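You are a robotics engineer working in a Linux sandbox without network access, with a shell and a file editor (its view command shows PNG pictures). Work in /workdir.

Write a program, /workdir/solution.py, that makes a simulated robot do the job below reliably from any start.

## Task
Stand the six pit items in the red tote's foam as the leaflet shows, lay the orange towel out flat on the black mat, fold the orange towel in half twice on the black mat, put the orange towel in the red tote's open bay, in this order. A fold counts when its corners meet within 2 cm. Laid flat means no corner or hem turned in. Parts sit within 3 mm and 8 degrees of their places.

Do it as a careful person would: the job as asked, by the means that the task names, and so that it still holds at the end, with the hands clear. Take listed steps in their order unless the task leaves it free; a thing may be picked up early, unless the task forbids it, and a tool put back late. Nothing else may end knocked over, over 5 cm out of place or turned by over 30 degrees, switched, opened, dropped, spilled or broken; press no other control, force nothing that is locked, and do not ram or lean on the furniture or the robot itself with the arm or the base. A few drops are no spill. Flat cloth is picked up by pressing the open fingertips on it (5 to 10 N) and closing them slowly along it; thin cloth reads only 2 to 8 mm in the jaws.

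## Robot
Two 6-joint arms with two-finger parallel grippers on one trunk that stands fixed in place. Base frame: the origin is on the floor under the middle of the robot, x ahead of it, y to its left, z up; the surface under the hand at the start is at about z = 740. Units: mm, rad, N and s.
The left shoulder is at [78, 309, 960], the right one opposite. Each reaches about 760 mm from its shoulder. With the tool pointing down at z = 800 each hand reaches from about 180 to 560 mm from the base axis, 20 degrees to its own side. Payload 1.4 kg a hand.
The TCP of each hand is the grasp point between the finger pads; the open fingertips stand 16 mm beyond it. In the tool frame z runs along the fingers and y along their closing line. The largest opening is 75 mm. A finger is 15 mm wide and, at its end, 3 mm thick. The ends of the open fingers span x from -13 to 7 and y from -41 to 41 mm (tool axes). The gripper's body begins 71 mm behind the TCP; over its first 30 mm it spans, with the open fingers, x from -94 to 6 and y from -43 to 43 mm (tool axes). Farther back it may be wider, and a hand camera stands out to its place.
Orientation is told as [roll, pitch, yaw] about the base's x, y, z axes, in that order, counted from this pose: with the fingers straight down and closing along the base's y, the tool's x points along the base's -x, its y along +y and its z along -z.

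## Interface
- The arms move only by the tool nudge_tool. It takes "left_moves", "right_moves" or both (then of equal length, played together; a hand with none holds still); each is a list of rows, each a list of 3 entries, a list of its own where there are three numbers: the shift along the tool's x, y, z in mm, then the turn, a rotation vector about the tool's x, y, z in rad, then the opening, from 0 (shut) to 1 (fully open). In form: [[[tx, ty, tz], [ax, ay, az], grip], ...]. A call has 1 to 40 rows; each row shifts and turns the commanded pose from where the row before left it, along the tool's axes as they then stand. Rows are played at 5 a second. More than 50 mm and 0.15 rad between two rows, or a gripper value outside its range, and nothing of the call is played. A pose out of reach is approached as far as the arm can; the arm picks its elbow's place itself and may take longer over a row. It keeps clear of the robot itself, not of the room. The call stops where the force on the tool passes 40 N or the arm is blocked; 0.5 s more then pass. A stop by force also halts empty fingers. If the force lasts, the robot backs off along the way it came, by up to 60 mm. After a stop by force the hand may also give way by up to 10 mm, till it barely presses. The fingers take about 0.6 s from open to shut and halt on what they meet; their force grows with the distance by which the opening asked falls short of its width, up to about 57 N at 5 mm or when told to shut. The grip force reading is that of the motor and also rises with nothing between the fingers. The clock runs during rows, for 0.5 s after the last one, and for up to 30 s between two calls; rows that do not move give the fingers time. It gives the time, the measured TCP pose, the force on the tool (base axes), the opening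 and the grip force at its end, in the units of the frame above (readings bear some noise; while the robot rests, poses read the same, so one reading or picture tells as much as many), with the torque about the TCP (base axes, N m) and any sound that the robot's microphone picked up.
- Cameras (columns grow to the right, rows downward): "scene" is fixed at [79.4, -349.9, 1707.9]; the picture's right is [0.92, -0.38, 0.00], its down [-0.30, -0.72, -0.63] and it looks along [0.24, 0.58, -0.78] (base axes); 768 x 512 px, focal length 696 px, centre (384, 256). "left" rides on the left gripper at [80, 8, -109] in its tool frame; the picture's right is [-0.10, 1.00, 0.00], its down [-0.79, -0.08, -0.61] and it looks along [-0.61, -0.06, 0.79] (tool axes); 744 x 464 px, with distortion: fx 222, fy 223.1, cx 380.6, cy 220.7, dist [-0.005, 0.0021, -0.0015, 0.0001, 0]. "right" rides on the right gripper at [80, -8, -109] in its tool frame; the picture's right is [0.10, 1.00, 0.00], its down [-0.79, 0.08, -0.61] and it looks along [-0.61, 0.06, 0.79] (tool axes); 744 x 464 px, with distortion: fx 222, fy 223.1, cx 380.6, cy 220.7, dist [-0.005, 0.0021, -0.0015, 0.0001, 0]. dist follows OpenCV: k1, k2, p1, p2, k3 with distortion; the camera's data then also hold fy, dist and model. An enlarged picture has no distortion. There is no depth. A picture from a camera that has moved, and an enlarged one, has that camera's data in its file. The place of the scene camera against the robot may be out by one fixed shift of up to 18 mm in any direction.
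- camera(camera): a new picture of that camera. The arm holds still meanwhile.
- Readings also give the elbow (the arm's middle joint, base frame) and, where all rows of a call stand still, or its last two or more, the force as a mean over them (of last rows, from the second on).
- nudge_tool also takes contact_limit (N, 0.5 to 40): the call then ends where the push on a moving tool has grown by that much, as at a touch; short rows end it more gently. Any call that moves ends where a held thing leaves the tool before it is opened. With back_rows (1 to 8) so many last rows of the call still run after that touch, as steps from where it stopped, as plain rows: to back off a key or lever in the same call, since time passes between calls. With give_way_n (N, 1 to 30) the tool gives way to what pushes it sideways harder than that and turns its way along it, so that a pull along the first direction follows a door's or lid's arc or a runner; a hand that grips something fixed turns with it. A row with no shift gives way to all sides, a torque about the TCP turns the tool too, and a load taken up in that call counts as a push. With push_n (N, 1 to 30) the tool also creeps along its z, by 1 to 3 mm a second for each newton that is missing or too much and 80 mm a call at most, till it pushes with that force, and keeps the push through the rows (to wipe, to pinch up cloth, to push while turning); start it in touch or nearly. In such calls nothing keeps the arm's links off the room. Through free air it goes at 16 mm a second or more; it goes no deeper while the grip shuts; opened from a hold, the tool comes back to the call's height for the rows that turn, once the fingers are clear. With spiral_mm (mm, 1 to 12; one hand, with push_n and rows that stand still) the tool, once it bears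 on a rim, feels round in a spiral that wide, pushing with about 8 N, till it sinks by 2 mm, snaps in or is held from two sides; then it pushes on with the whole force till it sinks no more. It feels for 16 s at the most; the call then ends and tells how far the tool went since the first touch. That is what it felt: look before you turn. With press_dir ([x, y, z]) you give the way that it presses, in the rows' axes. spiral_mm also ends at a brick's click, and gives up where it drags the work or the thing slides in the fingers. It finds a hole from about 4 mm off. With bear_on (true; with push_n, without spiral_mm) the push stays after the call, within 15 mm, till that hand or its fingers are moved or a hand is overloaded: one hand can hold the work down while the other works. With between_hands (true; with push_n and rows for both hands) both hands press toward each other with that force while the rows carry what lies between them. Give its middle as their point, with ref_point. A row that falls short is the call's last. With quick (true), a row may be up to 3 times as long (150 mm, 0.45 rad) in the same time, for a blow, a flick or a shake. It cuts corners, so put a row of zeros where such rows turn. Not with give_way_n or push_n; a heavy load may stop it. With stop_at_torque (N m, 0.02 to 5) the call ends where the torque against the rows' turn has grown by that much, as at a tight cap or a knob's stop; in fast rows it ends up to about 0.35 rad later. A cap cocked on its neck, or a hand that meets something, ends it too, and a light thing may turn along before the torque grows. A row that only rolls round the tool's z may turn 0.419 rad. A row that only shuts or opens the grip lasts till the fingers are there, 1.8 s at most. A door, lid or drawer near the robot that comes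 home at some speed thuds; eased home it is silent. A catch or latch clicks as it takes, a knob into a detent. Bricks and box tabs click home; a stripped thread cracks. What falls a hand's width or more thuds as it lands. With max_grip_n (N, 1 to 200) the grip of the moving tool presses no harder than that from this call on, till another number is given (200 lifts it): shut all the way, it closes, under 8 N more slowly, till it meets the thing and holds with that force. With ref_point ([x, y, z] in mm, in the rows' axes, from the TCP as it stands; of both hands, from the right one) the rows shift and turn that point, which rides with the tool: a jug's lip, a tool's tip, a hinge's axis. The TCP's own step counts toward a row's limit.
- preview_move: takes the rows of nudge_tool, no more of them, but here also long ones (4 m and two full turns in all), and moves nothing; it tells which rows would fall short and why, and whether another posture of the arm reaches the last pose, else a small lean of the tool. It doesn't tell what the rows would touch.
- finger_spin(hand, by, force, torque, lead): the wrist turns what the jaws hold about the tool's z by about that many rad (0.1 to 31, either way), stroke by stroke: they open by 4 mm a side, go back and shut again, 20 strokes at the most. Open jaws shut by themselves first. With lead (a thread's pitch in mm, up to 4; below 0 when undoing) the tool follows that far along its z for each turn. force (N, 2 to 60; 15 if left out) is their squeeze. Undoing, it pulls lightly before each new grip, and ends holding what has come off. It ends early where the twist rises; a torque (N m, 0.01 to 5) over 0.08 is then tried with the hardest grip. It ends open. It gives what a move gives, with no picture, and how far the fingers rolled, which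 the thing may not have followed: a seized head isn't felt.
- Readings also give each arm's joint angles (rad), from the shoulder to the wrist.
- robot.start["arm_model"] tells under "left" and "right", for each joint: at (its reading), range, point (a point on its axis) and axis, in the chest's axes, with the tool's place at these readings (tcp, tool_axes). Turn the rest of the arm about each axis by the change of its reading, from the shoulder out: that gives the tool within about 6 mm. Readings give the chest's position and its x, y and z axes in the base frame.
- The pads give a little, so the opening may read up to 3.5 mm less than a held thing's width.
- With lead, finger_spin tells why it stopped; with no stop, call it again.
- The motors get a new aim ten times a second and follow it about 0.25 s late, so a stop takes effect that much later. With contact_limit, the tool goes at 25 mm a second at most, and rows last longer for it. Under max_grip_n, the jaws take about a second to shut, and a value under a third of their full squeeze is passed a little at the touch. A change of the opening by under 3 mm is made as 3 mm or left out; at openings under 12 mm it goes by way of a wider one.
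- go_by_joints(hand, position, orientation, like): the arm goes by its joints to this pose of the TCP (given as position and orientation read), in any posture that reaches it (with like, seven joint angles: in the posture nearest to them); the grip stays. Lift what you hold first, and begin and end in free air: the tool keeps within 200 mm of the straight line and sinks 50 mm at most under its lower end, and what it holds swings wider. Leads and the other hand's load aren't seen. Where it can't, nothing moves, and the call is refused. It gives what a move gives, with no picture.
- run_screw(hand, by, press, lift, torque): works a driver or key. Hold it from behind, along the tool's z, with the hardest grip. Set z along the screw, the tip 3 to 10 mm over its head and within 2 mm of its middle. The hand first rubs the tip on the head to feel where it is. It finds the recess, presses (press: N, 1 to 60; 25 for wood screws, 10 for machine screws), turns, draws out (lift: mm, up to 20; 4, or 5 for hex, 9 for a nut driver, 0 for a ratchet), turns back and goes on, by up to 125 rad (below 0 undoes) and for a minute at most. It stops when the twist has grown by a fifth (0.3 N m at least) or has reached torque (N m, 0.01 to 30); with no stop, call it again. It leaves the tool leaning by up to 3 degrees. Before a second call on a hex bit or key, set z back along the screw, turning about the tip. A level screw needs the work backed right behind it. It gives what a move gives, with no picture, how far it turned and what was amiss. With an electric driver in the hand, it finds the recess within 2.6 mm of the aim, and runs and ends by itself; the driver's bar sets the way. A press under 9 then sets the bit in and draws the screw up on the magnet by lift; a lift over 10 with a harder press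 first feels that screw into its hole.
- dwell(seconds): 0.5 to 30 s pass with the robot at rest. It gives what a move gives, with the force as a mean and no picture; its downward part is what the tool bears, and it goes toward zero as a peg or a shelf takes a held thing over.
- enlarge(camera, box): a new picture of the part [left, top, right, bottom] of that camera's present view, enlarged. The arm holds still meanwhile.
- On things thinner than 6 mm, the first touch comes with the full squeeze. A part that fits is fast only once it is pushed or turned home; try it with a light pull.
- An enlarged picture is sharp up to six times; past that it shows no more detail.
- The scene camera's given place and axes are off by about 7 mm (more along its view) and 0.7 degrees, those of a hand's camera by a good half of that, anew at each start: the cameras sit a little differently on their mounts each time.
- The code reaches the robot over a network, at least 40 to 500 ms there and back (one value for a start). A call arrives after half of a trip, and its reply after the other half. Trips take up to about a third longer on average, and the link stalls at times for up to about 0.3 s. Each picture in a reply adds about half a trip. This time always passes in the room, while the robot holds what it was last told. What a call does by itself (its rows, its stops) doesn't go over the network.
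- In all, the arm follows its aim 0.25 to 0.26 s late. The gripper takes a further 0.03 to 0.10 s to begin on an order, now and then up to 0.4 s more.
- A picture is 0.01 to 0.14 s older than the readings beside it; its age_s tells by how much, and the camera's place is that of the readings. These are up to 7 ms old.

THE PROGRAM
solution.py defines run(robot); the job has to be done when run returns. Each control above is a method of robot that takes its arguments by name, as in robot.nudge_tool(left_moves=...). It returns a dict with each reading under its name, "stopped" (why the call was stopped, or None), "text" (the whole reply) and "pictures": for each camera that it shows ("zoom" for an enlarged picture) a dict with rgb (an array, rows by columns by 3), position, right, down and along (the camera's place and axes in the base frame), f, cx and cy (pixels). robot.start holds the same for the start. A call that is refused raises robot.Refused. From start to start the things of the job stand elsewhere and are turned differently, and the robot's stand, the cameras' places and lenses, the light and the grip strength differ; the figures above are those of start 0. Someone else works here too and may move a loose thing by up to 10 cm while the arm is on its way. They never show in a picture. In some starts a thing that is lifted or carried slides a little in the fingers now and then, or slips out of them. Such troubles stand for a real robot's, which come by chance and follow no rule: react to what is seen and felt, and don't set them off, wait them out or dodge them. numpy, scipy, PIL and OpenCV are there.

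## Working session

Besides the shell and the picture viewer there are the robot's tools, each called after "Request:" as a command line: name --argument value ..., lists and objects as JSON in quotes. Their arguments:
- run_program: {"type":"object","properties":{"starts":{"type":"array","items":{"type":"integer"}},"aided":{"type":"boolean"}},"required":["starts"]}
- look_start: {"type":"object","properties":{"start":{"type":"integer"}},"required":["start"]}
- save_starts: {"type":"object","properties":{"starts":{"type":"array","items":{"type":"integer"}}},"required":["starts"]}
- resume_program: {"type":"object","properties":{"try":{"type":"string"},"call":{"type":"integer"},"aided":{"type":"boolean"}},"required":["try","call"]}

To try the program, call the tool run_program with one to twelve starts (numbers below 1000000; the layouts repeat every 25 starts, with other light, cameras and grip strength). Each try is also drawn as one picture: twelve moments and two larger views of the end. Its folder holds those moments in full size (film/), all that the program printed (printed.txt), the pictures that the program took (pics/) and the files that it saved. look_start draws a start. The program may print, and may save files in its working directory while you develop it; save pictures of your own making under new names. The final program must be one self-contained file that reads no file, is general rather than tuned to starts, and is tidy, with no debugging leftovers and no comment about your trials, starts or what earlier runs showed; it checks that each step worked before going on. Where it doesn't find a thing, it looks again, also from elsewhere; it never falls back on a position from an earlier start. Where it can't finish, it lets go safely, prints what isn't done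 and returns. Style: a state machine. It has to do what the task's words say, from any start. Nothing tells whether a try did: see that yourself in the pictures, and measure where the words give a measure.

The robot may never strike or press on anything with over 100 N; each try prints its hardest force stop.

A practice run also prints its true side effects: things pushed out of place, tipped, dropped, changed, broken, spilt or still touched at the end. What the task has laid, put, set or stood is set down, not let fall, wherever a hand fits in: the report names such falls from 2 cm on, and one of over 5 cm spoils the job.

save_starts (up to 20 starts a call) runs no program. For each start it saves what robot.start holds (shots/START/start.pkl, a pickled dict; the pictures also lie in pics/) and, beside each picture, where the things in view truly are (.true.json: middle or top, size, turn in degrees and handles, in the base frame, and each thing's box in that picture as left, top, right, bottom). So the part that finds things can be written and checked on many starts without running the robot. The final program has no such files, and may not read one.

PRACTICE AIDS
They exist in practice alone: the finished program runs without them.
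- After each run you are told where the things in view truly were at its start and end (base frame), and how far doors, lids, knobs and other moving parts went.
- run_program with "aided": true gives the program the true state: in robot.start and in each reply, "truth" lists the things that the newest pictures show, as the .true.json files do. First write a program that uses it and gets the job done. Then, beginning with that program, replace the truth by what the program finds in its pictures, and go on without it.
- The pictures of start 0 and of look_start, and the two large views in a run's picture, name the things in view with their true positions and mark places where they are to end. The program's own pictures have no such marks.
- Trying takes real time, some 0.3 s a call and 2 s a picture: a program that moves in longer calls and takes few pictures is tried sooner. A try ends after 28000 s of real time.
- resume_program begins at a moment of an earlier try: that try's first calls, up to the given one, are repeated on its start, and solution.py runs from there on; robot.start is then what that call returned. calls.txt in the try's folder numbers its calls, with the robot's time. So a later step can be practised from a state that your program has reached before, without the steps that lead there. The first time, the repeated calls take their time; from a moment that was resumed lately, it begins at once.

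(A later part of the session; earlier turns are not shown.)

```bash
cd /workdir && wc -l src/*.py && cat dev/build.py && cat dev/harness.py && cat dev/full.py
```

```text
   18 src/00_head.py
  169 src/10_arm.py
  177 src/20_picture.py
  289 src/25_station.py
  427 src/30_rig.py
  202 src/35_finding.py
  402 src/40_items.py
   54 src/90_main.py
 1738 total
import glob,sys
parts=[open(f).read().rstrip()+'\n' for f in sorted(glob.glob('/workdir/src/*.py'))]
code='\n\n'.join(parts)
open('/workdir/dev/lib.py','w').write(code)
if len(sys.argv)>1:
    if sys.argv[1]!='final':
        code+='\n\n'+open('/workdir/dev/harness.py').read()+'\n\n'+open(sys.argv[1]).read()
    open('/workdir/solution.py','w').write(code)
    compile(code,'solution.py','exec')
import sys, os, time, pickle, traceback, io
class Spy:
    def __init__(s, robot):
        s.r = robot; s.start = robot.start; s.Refused = robot.Refused; s.n = 0; s.truth = {}; s.t0=time.time(); s.rig=None
        s.upd(robot.start); s.log=open('log.txt','w',buffering=1)
    def upd(s, r):
        for t in r.get('truth') or []: s.truth[t['name']] = t
    def __getattr__(s, name):
        def f(**k):
            t = time.time(); r = getattr(s.r, name)(**k); s.n += 1; s.upd(r)
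            o = f'  [{s.n}] {name} '
            for h in ('left','right'):
                if h+'_moves' in k and name=='nudge_tool':
                    o += f"{h[0]}x{len(k[h+'_moves'])} p{r[h+'_position']} F{r[h+'_wrist_force']} w{r[h+'_gripper_width']} g{r[h+'_grip_force']} "
            o += ' '.join(f'{a}={b}' for a, b in k.items() if not a.endswith('_moves'))
            extra=[l for l in r['text'].split('\n') if not l.startswith(('left_','right_','time_s','chest','taken','enlarged','head pan')) and 'joints allow' not in l]
            s.log.write(o + f" t={r.get('time_s')} real={time.time()-t:.1f} {r['stopped'] or ''} {extra or ''}\n")
            return r
        return f
SPY=None
def dbg(*a): SPY.log.write(' '.join(str(np.round(x,2) if isinstance(x,(np.ndarray,float)) else x) for x in a)+'\n')
def keep(name,obj): pickle.dump(obj,open(name+'.pkl','wb'))
def picdump(p): return dict(camera=p.camera,rgb=p.rgb.astype(np.uint8),focal=p.focal,centre=p.centre,dist=p.dist,frame=p.frame,hidden=p.hidden,locked=p.locked)
def wtruth(name):
    if name not in SPY.truth or 'black mat' not in SPY.truth: return None
    m=SPY.truth['black mat']; W=inverse(flat_pose(m['top'][0],m['top'][1],np.radians(m['yaw']+90),742.)); t=SPY.truth[name]
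    if 'own_corners' in t: return carry(W,np.array(t['own_corners'])).round(), t['lies_open']
    return carry(W,np.array([t['centre']]))[0].round(1), t['yaw']-m['yaw']-90, t['tilt']
_see=Calibration.see_station
def _see2(self,p,*a,**k):
    f=_see(self,p,*a,**k)
    if SPY and SPY.n: dbg(f'     fix {p.camera} {f.matched} {f.share:.2f} d',np.degrees(f.change[:3]).round(1),f.change[3:6].round(1),'sd',np.sqrt(np.diag(f.cov))[3:6].round(1),'tote',self['tote'].round(2))
    return f
Calibration.see_station=_see2
_reg=Rig.register
def _reg2(self,p,*a,**k):
    _reg(self,p,*a,**k)
    d=picdump(p); d['truth']=dict(SPY.truth); d['base']=self.calibration.base
    d['tools']={h:self.tool(h) for h in HANDS}; d['widths']={h:self.width(h) for h in HANDS}; d['tote']=self.calibration.tote
    d['rgb']=cv2.imencode('.png',d['rgb'])[1]; d['hidden']=cv2.imencode('.png',d['hidden'])[1]
    keep(f'p{SPY.n:03d}_{p.camera}',d)
    return p
Rig.register=_reg2
_init=Rig.__init__
def _init2(self,robot): _init(self,robot); SPY.rig=self
Rig.__init__=_init2
def harness(fn):
    def run(robot):
        global SPY
        np.set_printoptions(suppress=True,linewidth=200)
        SPY = Spy(robot); out=sys.stdout; sys.stdout=SPY.log
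        try: fn(SPY)
        except Exception: SPY.log.write(traceback.format_exc()); out.write(traceback.format_exc()[-600:])
        sys.stdout=out; [print(l.strip()[:150]) for l in open('log.txt') if l.startswith(('Setback','Not done','The pit'))]; print('real %.0f s'%(time.time()-SPY.t0))
    return run
def _trace(cls):
    for n,f in list(vars(cls).items()):
        if n in('begin','choose','search','hover','pick','carry_over','insert','set_down','release','draw_tote_out','finish','recover','put_aside'):
            def g(self,f=f,n=n):
                it=getattr(self,'item',None); dbg('STATE',n,it.name if it else '',wtruth(it.name) if it else ''); return f(self)
            setattr(cls,n,g)
_trace(Packer)
_plan=Packer.plan
def _plan2(self,*a):
    t=time.time(); tr=_plan(self,*a); T=tr.start@tr.grasp; E=tr.end@tr.grasp
    dbg('PLAN',self.item.name,tr.hand,'lean',np.degrees(np.arcsin(-T[2,0])),np.degrees(np.arcsin(-E[2,0])),'w',tr.width,tr.into_pocket,tr.start[:3,3],tr.start[2,:3],'->',tr.end[:3,3],tr.end[2,:3],time.time()-t); return tr
Packer.plan=_plan2
_fi=fit_item
def fit_item(p,it,F,cov):
    G,fit=_fi(p,it,F,cov)
    who=sys._getframe(1).f_code.co_name
    if who!='find_item': dbg('    ',who,it.name,fit.matched,fit.share,np.degrees(fit.change[:3]),fit.change[3:],'mid',carry(G,np.array([[0,0,it.height/2]]))[0],'tilt',np.degrees(np.arccos(min(1,G[2,2]))),wtruth(it.name))
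    return G,fit
_fd=find_item
def find_item(p,it,tote,tipped=False):
    c,F=_fd(p,it,tote,tipped)
    if tipped: dbg('     find',it.name,c,*(() if F is None else (carry(F,np.array([[0,0,it.height/2]]))[0],F[2,:3])),wtruth(it.name))
    return c,F
_run=run
@harness
def run(robot):
    _run(robot)
```

```bash
cd /workdir && cat src/00_head.py src/10_arm.py src/20_picture.py
```

```text
"""Packs the pit kit: six items into the tote's foam, then the towel, flattened and folded twice.

Lengths are in mm, angles in rad. The world frame lies on the middle of the mat's top: x across the
mat toward the leaflet, y along it away from the tote, z up. The readings of the arms are off by
degrees, so every picture is matched against the mat's red line, the tote and the fingers, and a
Kalman filter learns from this where the hands and cameras truly are.
"""
import itertools
from dataclasses import dataclass, replace

import cv2
import numpy as np
from scipy.ndimage import gaussian_filter1d, maximum_filter1d
from scipy.spatial.transform import Rotation


class StepFailed(Exception):
    """A step did not work; the state machine decides whether to try it again."""
# ---------------------------------------------------------------- poses and the arms' geometry

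HANDS = ("left", "right")
SIDE = {"left": 1, "right": -1}
OTHER = {"left": "right", "right": "left"}
FULL_OPENING = 75.0
FINGERTIP = 16.0
UP = np.array([0.0, 0.0, 1.0])
TOOL_DOWN = np.diag([-1.0, 1.0, -1.0])
UPPER_ARM, FOREARM, WRIST_LINK = 264.0, np.array([-60.0, 0.0, 245.0]), 74.0
WRIST_TO_TCP = np.array([44.0, 0.0, 166.3])
ELBOW_STRAIGHT = np.arctan2(60, 245)
JOINT_LOW = np.array([-2.583, -1.536, ELBOW_STRAIGHT + 0.2, -1.536, 0.3, -2.059])
JOINT_HIGH = np.array([3.019, 2.059, 2.8, 1.536, 2.84, 2.059])


def turn_about(axis, angle):
    """Rotation matrices about one coordinate axis; the angle may be an array."""
    angle = np.asarray(angle, float)
    i, j = (axis + 1) % 3, (axis + 2) % 3
    turn = np.zeros(angle.shape + (3, 3))
    turn[..., axis, axis] = 1
    turn[..., i, i] = turn[..., j, j] = np.cos(angle)
    turn[..., j, i] = np.sin(angle)
    turn[..., i, j] = -np.sin(angle)
    return turn


def from_rotvec(vector):
    return Rotation.from_rotvec(vector).as_matrix()


def to_rotvec(matrix):
    return Rotation.from_matrix(matrix).as_rotvec()


def wrap(angle):
    return (angle + np.pi) % (2 * np.pi) - np.pi


def length(vectors):
    return np.linalg.norm(vectors, axis=-1)


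def unit(vectors):
    return vectors / (np.linalg.norm(vectors, axis=-1, keepdims=True) + 1e-9)


def heading(vector):
    return np.arctan2(vector[..., 1], vector[..., 0])


def at_height(points, z):
    points = np.asarray(points, float)
    return np.stack(np.broadcast_arrays(points[..., 0], points[..., 1], z), -1)


def pose(place, turn=np.eye(3)):
    """4x4 poses from places and rotation matrices, broadcast against each other."""
    place = np.asarray(place, float)
    out = np.zeros(np.broadcast_shapes(place.shape[:-1], turn.shape[:-2]) + (4, 4))
    out[..., :3, :3], out[..., :3, 3], out[..., 3, 3] = turn, place, 1
    return out


def flat_pose(x, y, yaw, z=0.0):
    return pose(np.stack(np.broadcast_arrays(x, y, z), -1), turn_about(2, yaw))


def inverse(frame):
    return np.linalg.inv(frame)


def carry(frame, points):
    """Points (rows) given in a frame, or in each of many frames, told outside it."""
    return points @ np.swapaxes(frame[..., :3, :3], -1, -2) + frame[..., None, :3, 3]


def shifted(frame, by):
    return pose(frame[..., :3, 3] + by, frame[..., :3, :3])


def twisted(frame, twist):
    """The frame turned about its own origin by twist[:3] and shifted by twist[3:6]."""
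    return pose(frame[:3, 3] + twist[3:6], from_rotvec(twist[:3]) @ frame[:3, :3])


def twist_between(a, b):
    return np.r_[to_rotvec(b[:3, :3] @ a[:3, :3].T), b[:3, 3] - a[:3, 3]]


def tool_turn(azimuth, lean, roll=0.0):
    """Fingers down with the camera behind them, leaning out toward the azimuth, then rolled."""
    return turn_about(2, azimuth) @ turn_about(1, -np.asarray(lean)) @ TOOL_DOWN @ turn_about(2, roll)


def arm_root(hand):
    return np.array([60.0, 300.0 * SIDE[hand], 960.0])


def link_frames(hand, q):
    """Base-frame poses of the six links and the tool; q may hold many postures."""
    s = SIDE[hand]
    q = np.moveaxis(q, -1, 0)
    steps = [pose(arm_root(hand), turn_about(2, -s * q[0])),
             pose([20, 0, 0], turn_about(1, q[1])),
             pose([0, 0, UPPER_ARM], turn_about(1, q[2])),
             pose(FOREARM, turn_about(1, q[3])),
             pose([0, 0, WRIST_LINK], turn_about(0, s * (np.pi / 2 - q[4]))),
             pose([0, 0, 0], turn_about(2, -s * q[5])),
             pose(WRIST_TO_TCP)]
    return list(itertools.accumulate(steps, np.matmul))


def solve_joints(hand, tool):
    """Joint angles for base-frame tool poses, and how far they stay from the joints' ends."""
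    s = SIDE[hand]
    wrist = tool[..., :3, 3] - tool[..., :3, :3] @ WRIST_TO_TCP - arm_root(hand)
    azimuth = heading(wrist)
    turn = turn_about(2, -azimuth) @ tool[..., :3, :3]
    pitch = np.arctan2(turn[..., 0, 2], turn[..., 2, 2])
    out = length(wrist[..., :2]) - 20 - WRIST_LINK * np.sin(pitch)
    up = wrist[..., 2] - WRIST_LINK * np.cos(pitch)
    fore = length(FOREARM)
    cosine = (out ** 2 + up ** 2 - UPPER_ARM ** 2 - fore ** 2) / (2 * UPPER_ARM * fore)
    bend = np.arccos(np.clip(cosine, -1, 1))
    shoulder = np.arctan2(out, up) - np.arctan2(fore * np.sin(bend), UPPER_ARM + fore * np.cos(bend))
    elbow = bend + ELBOW_STRAIGHT
    q = np.stack([-s * azimuth, shoulder, elbow, wrap(pitch - shoulder - elbow),
                  np.pi / 2 + s * np.arcsin(np.clip(turn[..., 1, 2], -1, 1)),
                  -s * np.arctan2(turn[..., 1, 0], turn[..., 1, 1])], -1)
    margin = np.minimum(q - JOINT_LOW, JOINT_HIGH - q).min(-1) - np.maximum(cosine - 1, 0)
    camera_to_shoulder = length((carry(tool, np.array([[88.0, 0, -120]]))[..., 0, :] - arm_root(hand))[..., :2])
    return q, np.minimum(margin, (camera_to_shoulder - 62) / 100)


def camera_mount(hand):
    s = SIDE[hand]
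    return pose([80.1, 7.8 * s, -109.4], turn_about(2, np.pi / 2 + 0.0974 * s) @ turn_about(0, -0.6589))


# Sections of a finger: tool z, x of its front, x of its back, thickness.
FINGER_SECTIONS = [(16, 3.5, -6.3, 1.5), (11, 6.5, -11, 2), (0, 6.5, -21, 4), (-15, 6.5, -35, 6.6),
                   (-30, 6.5, -49, 13), (-46, 6.5, -62, 20), (-66, 6.5, -72, 24)]
BODY_CORNERS = np.array([*itertools.product(np.linspace(6, -94, 6), np.linspace(-45, 45, 5), [-68]),
                         *itertools.product((6, -44, -94), (-45, 0, 45), [-101])])
HAND_BALLS = np.array([(-44, 0, -125, 36), (-44, 0, -170, 40), (88, 0, -120, 20), (50, 0, -140, 12),
                       (15, 0, -140, 12)], float)


def finger_points(opening, side):
    return np.array([(x, side * (opening / 2 + y), z) for z, front, back, thick in FINGER_SECTIONS
                     for x in (front, (front + back) / 2, back) for y in (0, thick)])


def hand_balls(opening):
    """Points and radii, in the tool frame, that stand for the gripper and its camera."""
    points = np.vstack([finger_points(opening, 1), finger_points(opening, -1), BODY_CORNERS])
    return np.vstack([points, HAND_BALLS[:, :3]]), np.r_[np.clip(-points[:, 2] / 14, 0, 5), HAND_BALLS[:, 3] + 5]


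def arm_balls(hand, q):
    """Base-frame points and radii that stand for the arm from its shoulder to its wrist."""
    frames = link_frames(hand, q)
    share = np.linspace(0, 1, 6)[:, None]
    points = np.concatenate([carry(frames[1], share * [0, 0, UPPER_ARM]),
                             carry(frames[2], share * [0, 0, FOREARM[2]] + [FOREARM[0], 0, 0]),
                             carry(frames[3], np.array([(-45.0, 0, 30), (-60.0, 0, WRIST_LINK)]))], -2)
    return points, np.full(points.shape[-2], 45.0)
# ---------------------------------------------------------------- pictures and edge fitting

class Picture:
    """A camera's picture with its lens, its pose in the world and the pixels the robot hides."""

    def __init__(self, data, camera):
        self.camera = camera
        self.rgb = np.asarray(data["rgb"], np.float32)
        self.size = np.array(self.rgb.shape[1::-1])
        self.focal = np.array([data["f"], data.get("fy", data["f"])])
        self.centre = np.array([data["cx"], data["cy"]]) - 0.5
        self.dist = np.asarray(data.get("dist", np.zeros(5)))
        axes = np.column_stack([data["right"], data["down"], data["along"]])
        self.stated = pose(data["position"], from_rotvec(to_rotvec(axes)))
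        self.frame = self.stated
        self.hidden = np.zeros(self.rgb.shape[:2], np.uint8)
        self.locked, self.merit = False, 0.0
        r, g, b = cv2.split(self.rgb)
        self.grey = (r + g + b) / 3
        self.red = r - np.maximum(g, b) - 1.5 * np.maximum(g - b - 0.1 * g, 0)

    @property
    def eye(self):
        return self.frame[:3, 3]

    def depth(self, points):
        return (points - self.eye) @ self.frame[:3, 2]

    def distort(self, xy):
        x, y = xy[..., 0], xy[..., 1]
        k1, k2, p1, p2 = self.dist[:4]
        r2 = np.minimum(x * x + y * y, 6)
        k = 1 + r2 * (k1 + r2 * k2)
        return np.stack([x * k + 2 * p1 * x * y + p2 * (r2 + 2 * x * x),
                         y * k + p1 * (r2 + 2 * y * y) + 2 * p2 * x * y], -1)

    def project(self, points, frame=None):
        frame = self.frame if frame is None else frame
        local = (points - frame[:3, 3]) @ frame[:3, :3]
        depth = np.maximum(local[..., 2], length(local[..., :2]) / 8 + 1e-6)
        return self.distort(local[..., :2] / depth[..., None]) * self.focal + self.centre

    def rays(self, pixels):
        xy = (pixels - self.centre) / self.focal
        return unit(at_height(2 * xy - self.distort(xy), 1.0)) @ self.frame[:3, :3].T

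    def on_plane(self, pixels, z):
        rays = self.rays(pixels)
        return self.eye + rays * ((z - self.eye[2]) / np.minimum(rays[..., 2:], -1e-3))

    def sample(self, image, pixels):
        flat = pixels.reshape(-1, 2).astype(np.float32)
        rows = np.resize(flat, (len(flat) // 1024 + 1, 1024, 2))
        values = cv2.remap(image, rows, None, cv2.INTER_LINEAR, borderMode=cv2.BORDER_REPLICATE)
        return values.reshape((-1,) + image.shape[2:])[:len(flat)].reshape(pixels.shape[:-1] + image.shape[2:])

    def within(self, pixels, border=3):
        return ((pixels > border) & (pixels < self.size - 1 - border)).all(-1)

    def shows(self, pixels):
        return self.within(pixels) & (self.sample(self.hidden, pixels) == 0)

    def hide_hull(self, points, margin):
        hull = cv2.convexHull(np.int32(self.project(points)))
        width = 2 * margin * self.focal[0] / max(np.median(self.depth(points)), 50)
        cv2.fillConvexPoly(self.hidden, hull, 255)
        cv2.polylines(self.hidden, [hull], True, 255, max(1, int(width)))

    def hide_balls(self, points, radii):
        for pixel, depth, radius in zip(self.project(points), self.depth(points), radii):
            if depth > 2 * radius:
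                slant = np.hypot(1, length((pixel - self.centre) / self.focal))
                cv2.circle(self.hidden, np.int32(pixel).tolist(), int(radius * slant * self.focal[0] / depth), 255, -1)

    def profiles(self, image, pixels, normals, steps):
        """The image across each edge, averaged a little along it."""
        along = np.arange(-2, 3)[:, None] * (normals[:, None, None, ::-1] * [1, -1])
        across = pixels[:, None] + steps[:, None] * normals[:, None]
        return self.sample(image, across[:, :, None] + along).mean(2)


def rise(profiles):
    """Height of the step at each place of profiles that are sampled every half pixel."""
    return 5 * gaussian_filter1d(profiles, 2, axis=1, order=1)


def any_step(picture, pixels, normals, steps):
    return length(rise(picture.profiles(picture.rgb, pixels, normals, steps)))


def image_normals(project, points, tangents, outward):
    """Unit normals of edges in the picture, and pixels per mm along them."""
    pixels = project(points)
    normals = unit(project(points + tangents) - pixels)[:, ::-1] * [1, -1]
    scale = np.sum((project(points + outward) - pixels) * normals, 1)
    return normals * np.where(scale < 0, -1, 1)[:, None], abs(scale)


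@dataclass
class Edges:
    """Sample points of a model's edges in one picture."""
    project: object     # change of the parameters -> pixels
    normals: np.ndarray
    respond: object     # pixels, normals, steps -> edge strength at each step
    noise: object       # pixels


@dataclass
class Fit:
    change: np.ndarray
    cov: np.ndarray
    matched: int = 0
    share: float = 0.0


def search_edges(strength, steps, slope, start, cov):
    """The parameters whose edges best meet the measured strengths, by annealed sampling."""
    rng = np.random.default_rng(0)
    root = np.linalg.cholesky(cov)
    gain = slope @ root
    merit = np.maximum(strength, 0) / (np.maximum(strength, 0) + 20)
    rows = np.arange(len(slope))
    pool = rng.normal(size=(2500, len(cov)))
    slack = steps[-1] / 6
    while True:
        width = max(slack * 2, 1)
        blurred = gaussian_filter1d(maximum_filter1d(merit, int(width) | 1, axis=1), width / 2, axis=1)
        columns = np.clip(np.rint((pool @ gain.T - slope @ start - steps[0]) * 2), 0, len(steps) - 1)
        score = blurred[rows, columns.astype(int)].mean(1) - 0.002 * np.sum(pool ** 2, 1)
        best = pool[np.argsort(-score)[:25]]
        if slack < 1:
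            return root @ best[0]
        spread = np.linalg.inv(gain.T @ gain / len(gain) * len(cov) / slack ** 2 + 4 * np.eye(len(cov)))
        jitter = rng.normal(size=(1000, len(cov))) @ np.linalg.cholesky(spread).T
        pool = np.vstack([best, np.repeat(best, 40, 0) + jitter])
        slack *= 0.72


def nearest_peaks(strength, steps, expected, window):
    """Sub-pixel offset of the best edge near each expected offset, and whether there is one."""
    before, middle, after = strength[:, :-2], strength[:, 1:-1], strength[:, 2:]
    apart = (steps[1:-1] - expected[:, None]) / window[:, None]
    merit = np.where((middle >= before) & (middle > after) & (middle > 7), middle * (1 - apart ** 2), 0)
    pick = np.arange(len(merit)), merit.argmax(1)
    bend = np.minimum(before[pick] - 2 * middle[pick] + after[pick], -1e-6)
    fine = np.clip(0.25 * (before[pick] - after[pick]) / bend, -0.5, 0.5)
    return steps[1:-1][pick[1]] + fine, merit[pick] > 0


def fit_edges(edges_at, cov):
    """Robust fit of a model's edges, under a zero-mean prior on the change of its parameters."""
    change, probe = np.zeros(len(cov)), np.sqrt(np.diag(cov)) * 0.01
    prior = np.linalg.inv(cov)
    for stage in range(3):
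        sets = [edges for edges in edges_at(change) if len(edges.normals)]
        if sum(len(edges.normals) for edges in sets) < 12:
            return Fit(np.zeros(len(cov)), cov)
        pixels = [edges.project(change) for edges in sets]
        slope = np.vstack([np.column_stack([np.sum((edges.project(change + d) - at) * edges.normals, 1)
                                            for d in np.diag(probe)]) for edges, at in zip(sets, pixels)]) / probe
        noise = np.concatenate([np.broadcast_to(edges.noise, len(edges.normals)) for edges in sets])
        doubt = np.percentile(np.sqrt(np.sum(slope @ cov * slope, 1)), 80) if stage == 0 else 0
        reach = int(min(3 * doubt + 5 * np.median(noise), 110))
        steps = np.arange(-reach - 8, reach + 8.1, 0.5)
        strength = np.vstack([edges.respond(at, edges.normals, steps) for edges, at in zip(sets, pixels)])
        strength, steps, start = strength[:, 16:-16], steps[16:-16], change
        if stage == 0:
            change = search_edges(strength, steps, slope, start, cov)
        for window in (4, 3, 3) if stage < 2 else (3, 2, 2):
            found, valid = nearest_peaks(strength, steps, slope @ (change - start), window * noise)
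            for _ in range(3):
                miss = (found - slope @ (change - start)) / noise
                weight = valid / noise ** 2 / (1 + (miss / (0.25 * window)) ** 2)
                information = prior + slope.T * weight @ slope
                change = np.linalg.solve(information, slope.T * weight @ (found + slope @ start))
    matched = valid & (abs(miss) < 0.8)
    return Fit(change, np.linalg.inv(information), int(matched.sum()), float(matched.mean()))
```

```bash
cd /workdir && cat src/25_station.py
```

```text
# ---------------------------------------------------------------- the mat, the tote and the calibration

MAT_HALF = np.array([165.0, 230.0])
MAT_CORNERS = at_height(np.array([(1, 1), (-1, 1), (-1, -1), (1, -1)]) * MAT_HALF, 0.0)
MAT_LINE_HALF = np.array([157.15, 222.0])
MAT_HEIGHT = 742.0
TOTE_HALF = np.array([150.0, 130.0])
TOTE_BESIDE_MAT = np.array([-10.0, -390.0])
RIM_TOP, FOAM_TOP, POCKET_FLOOR, BAY_FLOOR = 26.0, 24.0, 12.0, 2.0
BAY_MIDDLE, BAY_HALF = np.array([46.5, 0.0]), np.array([100.0, 127.0])
FOAM_MIDDLE, FOAM_HALF = np.array([-102.0, 0.0]), np.array([45.0, 126.8])
POCKET_GAP = 0.7
# Middle in the tote's frame, then the radius or the half sides of what belongs there.
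POCKETS = {"pink grease pot": ((-78, -60), (14,)), "purple step gauge": ((-78, 35), (7, 40)),
           "blue cleaner bottle": ((-120, 42), (10.5,)), "yellow oil bottle": ((-120, 92), (13,)),
           "green battery tin": ((-120, -78), (16, 28)), "clear wheel tube": ((-120, -12), (16,))}
RED_LINE, TOTE_RIM, FOAM_EDGE, POCKET_RIM, POCKET_FOOT = range(5)


def ring(count):
    angles = np.arange(count) * 2 * np.pi / count
    return np.column_stack([np.cos(angles), np.sin(angles)])


def outline(half, spacing, inset=0.0):
    """Points and outward normals round a circle (one half size) or a rectangle (two)."""
    if len(half) == 1:
        normals = ring(int(2 * np.pi * half[0] / spacing))
        return normals * half[0], normals
    points, normals = [], []
    for normal in ring(4).round():
        along = normal[::-1]
        end = abs(along @ half) - inset
        for t in np.linspace(-end, end, max(2, int(2 * end / spacing))):
            points.append(normal * half + t * along)
            normals.append(normal)
    return np.array(points), np.array(normals)


def station_model(filled):
    """Edge points, their outward normals and kinds; all but the red line are in the tote's frame."""
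    parts = [(RED_LINE, (0, 0), 0.1, outline(MAT_LINE_HALF, 9, 8)),
             (TOTE_RIM, (0, 0), RIM_TOP, outline(TOTE_HALF, 12, 14)),
             (FOAM_EDGE, FOAM_MIDDLE, FOAM_TOP + 0.8, outline(FOAM_HALF, 9, 10))]
    for name, (middle, half) in POCKETS.items():
        if name not in filled:
            edge = outline(np.add(half, POCKET_GAP), 4.5, 4)
            parts += [(POCKET_RIM, middle, FOAM_TOP, edge), (POCKET_FOOT, middle, POCKET_FLOOR, edge)]
    return (np.vstack([at_height(edge[0] + middle, z) for _, middle, z, edge in parts]),
            np.vstack([at_height(edge[1], 0.0) for *_, edge in parts]),
            np.concatenate([np.full(len(edge[0]), kind) for kind, *_, edge in parts]))


def station_edges(picture, tote, model, change):
    """The station's edges as the camera, moved by change[:6], sees them with the tote moved by the rest."""
    def placed(d, points, kinds):
        return np.where((kinds == RED_LINE)[:, None], points, carry(flat_pose(*(tote + d[6:])), points))

    local, outward, kinds = model
    frame = twisted(picture.frame, change)
    points = placed(change, local, kinds)
    outward = placed(change, local + outward, kinds) - points
    normals, scale = image_normals(lambda p: picture.project(p, frame), points, np.cross(UP, outward), outward)
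    view = frame[:3, 3] - points
    facing = np.sum(view * outward, 1) / view[:, 2]
    seen = picture.shows(picture.project(points, frame)) & (scale > 0.12)
    seen &= (kinds != TOTE_RIM) | (facing < 0)
    seen &= (kinds != POCKET_RIM) | (facing > 0.02)
    seen &= (kinds != POCKET_FOOT) | ((facing * scale < -0.35) & (length(view[:, :2]) < 0.7 * view[:, 2]))
    local, kinds, scale = local[seen], kinds[seen], scale[seen]

    def respond(pixels, directions, steps):
        red = picture.profiles(picture.red, pixels, directions, steps)
        grey = picture.profiles(picture.grey, pixels, directions, steps)
        strength = rise(np.where((kinds >= POCKET_RIM)[:, None], grey, red))
        strength[kinds == TOTE_RIM] *= -1
        widths = np.where(kinds == RED_LINE, np.clip(np.rint(scale * 4), 2, 24), 0)
        for width in set(widths) - {0}:
            strength[widths == width] = -2.5 * width ** 2 * gaussian_filter1d(red[widths == width], width, order=2)
        return strength

    return [Edges(lambda d: picture.project(placed(d, local, kinds), twisted(picture.frame, d)),
                  normals[seen], respond, np.maximum(1.0, scale * np.where(kinds == FOAM_EDGE, 0.9, 0.45)))]


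def finger_edges(picture, mount, opening, change):
    """The straight edges of both fingers, as seen from the camera's mount moved by change."""
    lines = np.array([[(6.5, 2.3, 8.3), (6.5, 6.1, -13)], [(6.5, 7.3, -17), (6.5, 17.0, -40)],
                      [(2, 0, 16), (-5, 0, 16)], [(-7.8, 0, 14.65), (-27.8, 0, -7.25)]])
    share = np.linspace(0, 1, 12)[:, None, None]
    points = (lines[:, 0] + share * (lines[:, 1] - lines[:, 0])).reshape(-1, 3) + [0, opening / 2, 0]
    tangents = np.tile(unit(lines[:, 1] - lines[:, 0]), (len(share), 1))
    points, tangents = (np.vstack([rows, rows * [1, -1, 1]]) for rows in (points, tangents))
    frame = twisted(mount, change)
    seen = picture.within(picture.project(points, frame))
    normals, _ = image_normals(lambda p: picture.project(p, frame), points[seen], tangents[seen], UP)
    return [Edges(lambda d: picture.project(points[seen], twisted(mount, d)), normals,
                  lambda *where: any_step(picture, *where), max(1.0, picture.focal[0] / 500))]


def station_guesses(picture):
    """Likely poses (x, y, yaw) of the mat in the base frame, from where the picture is red."""
    cell, half = 8.0, 72
    x, y = np.meshgrid(np.arange(-450, 1400, cell), np.arange(-1200, 1200, cell), indexing="ij")
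    pixels = picture.project(np.stack([x, y, np.full_like(x, MAT_HEIGHT + 8)], -1), picture.stated)
    inside = picture.within(pixels)
    area = np.float32(picture.red > 18 + 0.15 * picture.grey)
    line = cv2.morphologyEx(cv2.GaussianBlur(picture.red, (0, 0), 0.8), cv2.MORPH_TOPHAT, np.ones((9, 9)))
    line = cv2.dilate(np.float32((line > 16) & (picture.red > 0)), np.ones((5, 5)))
    area, line = (np.float32(picture.sample(image, pixels) * inside) for image in (area, line))
    line = cv2.GaussianBlur(line, (0, 0), 1.5)
    grid = (np.moveaxis(np.indices((2 * half + 1,) * 2), 0, -1) - half) * cell
    found = []
    for yaw in np.radians(np.arange(-100, 100, 4)):
        local = grid @ turn_about(2, yaw)[:2, :2]
        off_line = (abs(local) - MAT_LINE_HALF).max(-1)
        off_bay = (abs(local - TOTE_BESIDE_MAT - BAY_MIDDLE) - BAY_HALF).max(-1)
        score = 0
        for image, on, off in ((line, abs(off_line) < 6, abs(abs(off_line) - 35) < 6),
                               (area, off_bay < 0, abs(off_bay - 35) < 20)):
            score = score + cv2.matchTemplate(image, np.float32(on / on.sum() - off / off.sum()), cv2.TM_CCORR)
        i, j = np.unravel_index(score.argmax(), score.shape)
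        found.append((score[i, j], x[i + half, 0], y[0, j + half], yaw))
    return [guess[1:] for guess in sorted(found, reverse=True)[:3]]


class Calibration:
    """Kalman filter over the robot's stand, the tote's place, the cameras' mounts and the arms' errors."""

    JOINT_AXES = (2, 1, 1, 1, 0, 2)
    LINK_MASSES = (0, 1.5, 1.0, 0.5, 0.4, 0.7)
    PLAY = np.r_[[0.002] * 3, [0.004] * 3, [0.5] * 3]

    def __init__(self, mat, gaze=UP):
        links = [np.r_[np.where(np.arange(3) == axis, 0.025, 0.004), [1.2] * 3] for axis in self.JOINT_AXES]
        doubts = {"stand": [0.002, 0.002, 0.06, 25, 25, 3], "tote": [6, 6, 0.02], "scene": [0.009] * 3 + [12] * 3}
        for hand in HANDS:
            doubts[hand, "links"] = np.r_[np.concatenate(links), [0.004] * 6, [0.004] * 6]
            doubts[hand, "play"] = self.PLAY
            doubts[hand, "mount"] = [0.005] * 3 + [3.0] * 3
        ends = np.cumsum([len(doubt) for doubt in doubts.values()])
        self.part = {name: slice(end - len(doubt), end) for (name, doubt), end in zip(doubts.items(), ends)}
        self.cov = np.diag(np.concatenate(list(doubts.values())) ** 2)
        self.mean = np.zeros(len(self.cov))
        self.mean[self.part["tote"]] = [*TOTE_BESIDE_MAT, 0]
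        self.first_stand = inverse(flat_pose(*mat, MAT_HEIGHT))
        self.last_seen = {hand: np.zeros(6) for hand in HANDS}
        self.gaze = gaze
        self.settled = False

    def __getitem__(self, name):
        return self.mean[self.part[name]]

    @property
    def base(self):
        """The base frame's pose in the world."""
        return twisted(np.eye(4), self["stand"]) @ self.first_stand

    @property
    def tote(self):
        return flat_pose(*self["tote"])

    def mount(self, hand):
        return twisted(camera_mount(hand), self[hand, "mount"])

    def error_slopes(self, hand, q):
        """How the link errors (offsets, sag, backlash) and the passing play twist the tool, in base axes."""
        frames = link_frames(hand, q)
        places = np.array([frame[:3, 3] for frame in frames])
        middles = (places[:-1] + places[1:]) / 2
        links, joints, loads = [], [], []
        for i, (frame, axis) in enumerate(zip(frames, self.JOINT_AXES)):
            turn = frame[:3, :3]
            links.append(np.block([[turn, np.zeros((3, 3))], [np.cross(turn.T, places[6] - places[i]).T, turn]]))
            joints.append(links[-1][:, axis])
            loads.append(np.cross(self.LINK_MASSES[i:] @ (middles[i:] - places[i]), UP) @ turn[:, axis] / 100)
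        joints, loads = np.array(joints).T, np.array(loads)
        return (np.hstack(links + [joints * loads, joints * np.tanh(loads / 0.15)]),
                np.hstack([joints, np.eye(6)[:, 3:]]))

    def play_left(self, hand, q):
        return np.exp(-length(q - self.last_seen[hand]) / 1.5 - 0.03)

    def error(self, hand, q):
        links, play = self.error_slopes(hand, q)
        return links @ self[hand, "links"] + play @ self[hand, "play"] * self.play_left(hand, q) / np.exp(-0.03)

    def true_pose(self, hand, read, q):
        return self.base @ twisted(read, self.error(hand, q))

    def reading_for(self, hand, tool):
        """What the arm reads when its tool truly is at this world pose."""
        wanted = read = inverse(self.base) @ tool
        for _ in range(2):
            read = twisted(wanted, -self.error(hand, solve_joints(hand, read)[0]))
        return read

    def slope(self, name):
        return np.eye(len(self.mean))[self.part[name]]

    def absorb(self, slope, fit):
        prior = slope @ self.cov @ slope.T
        gain = np.linalg.solve(prior, slope @ self.cov).T
        self.mean += gain @ fit.change
        self.cov -= gain @ (prior - fit.cov) @ gain.T
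        self.cov = (self.cov + self.cov.T) / 2

    def loosen(self, name, doubt):
        self.cov[self.part[name], self.part[name]] += np.diag(np.square(doubt))

    def move_tote(self, place):
        self.mean[self.part["tote"]] = place
        self.loosen("tote", [6, 6, 0.04])

    def see_fingers(self, picture, opening):
        slope = self.slope((picture.camera, "mount"))
        mount = self.mount(picture.camera)
        fit = fit_edges(lambda d: finger_edges(picture, mount, opening, d), slope @ self.cov @ slope.T)
        if fit.share > 0.7:
            self.absorb(slope, fit)
        return fit.share > 0.7

    def camera_frame(self, picture, read, q):
        """The camera's world pose, and the slope of its twist against the filter's state."""
        def lever(turn, origin):
            return np.block([[turn, np.zeros((3, 3))], [np.cross(turn.T, frame[:3, 3] - origin).T, turn]])

        name, base = picture.camera, self.base
        if name == "scene":
            frame = base @ twisted(picture.stated, self["scene"])
            slope = lever(base[:3, :3], frame[:3, 3]) @ self.slope("scene")
        else:
            tool = self.true_pose(name, read, q)
            frame = tool @ self.mount(name)
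            links, play = self.error_slopes(name, q)
            slope = (lever(base[:3, :3], tool[:3, 3])
                     @ (links @ self.slope((name, "links")) + play @ self.slope((name, "play")))
                     + lever(tool[:3, :3], frame[:3, 3]) @ self.slope((name, "mount")))
        return frame, slope + lever(np.eye(3), self["stand"][3:]) @ self.slope("stand")

    def see_station(self, picture, read=None, q=None, filled=()):
        """Matches the mat and the tote in the picture, learns from it and sets the picture's pose."""
        if picture.camera != "scene":
            kept, part = self.play_left(picture.camera, q), self.part[picture.camera, "play"]
            self.mean[part] *= kept
            self.cov[part] *= kept
            self.cov[:, part] *= kept
            self.loosen((picture.camera, "play"), self.PLAY * np.sqrt(1 - kept ** 2))
            self.last_seen[picture.camera] = q
        else:
            self.loosen("scene", np.repeat([0.002, 1.5], 3) * (1 + 8 * length(picture.stated[:3, 2] - self.gaze)))
            self.gaze = picture.stated[:3, 2]
        picture.frame, slope = self.camera_frame(picture, read, q)
        slope = np.vstack([slope, self.slope("tote")])
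        model = station_model(filled)

        def match(tote, doubt):
            cov = slope @ self.cov @ slope.T + np.diag(np.r_[np.zeros(6), doubt] ** 2)
            return fit_edges(lambda d: station_edges(picture, tote, model, d), cov)

        fit = match(self["tote"], np.zeros(3))
        if self.settled and fit.share < 0.7:
            moved = self["tote"] + match(self["tote"], [40, 40, 0.15]).change[6:]
            second = match(moved, [6, 6, 0.04])
            if second.share > 0.75 and second.matched > max(60, fit.matched + 30):
                self.move_tote(moved)
                fit = second
        picture.locked = fit.matched >= 25 and fit.share > 0.45
        picture.merit = fit.matched * fit.share
        if picture.locked:
            self.absorb(slope, fit)
            picture.frame = twisted(picture.frame, fit.change)
        return fit


def find_mat(pictures):
    """The mat's rough pose in the base frame, from the best match of the station in any of the pictures."""
    best, most = None, 50
    for picture in pictures:
        for guess in station_guesses(picture):
            calibration = Calibration(guess)
            picture.frame = calibration.base @ picture.stated
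            doubt = np.r_[[0.025 if picture.camera == "scene" else 0.05] * 3, [12] * 3, 8, 8, 0.02]
            model = station_model(())
            fit = fit_edges(lambda d: station_edges(picture, calibration["tote"], model, d), np.diag(doubt ** 2))
            merit = fit.matched * fit.share * (2 if picture.camera == "scene" else 1)
            if merit > most:
                best, most = guess, merit
    return best
```

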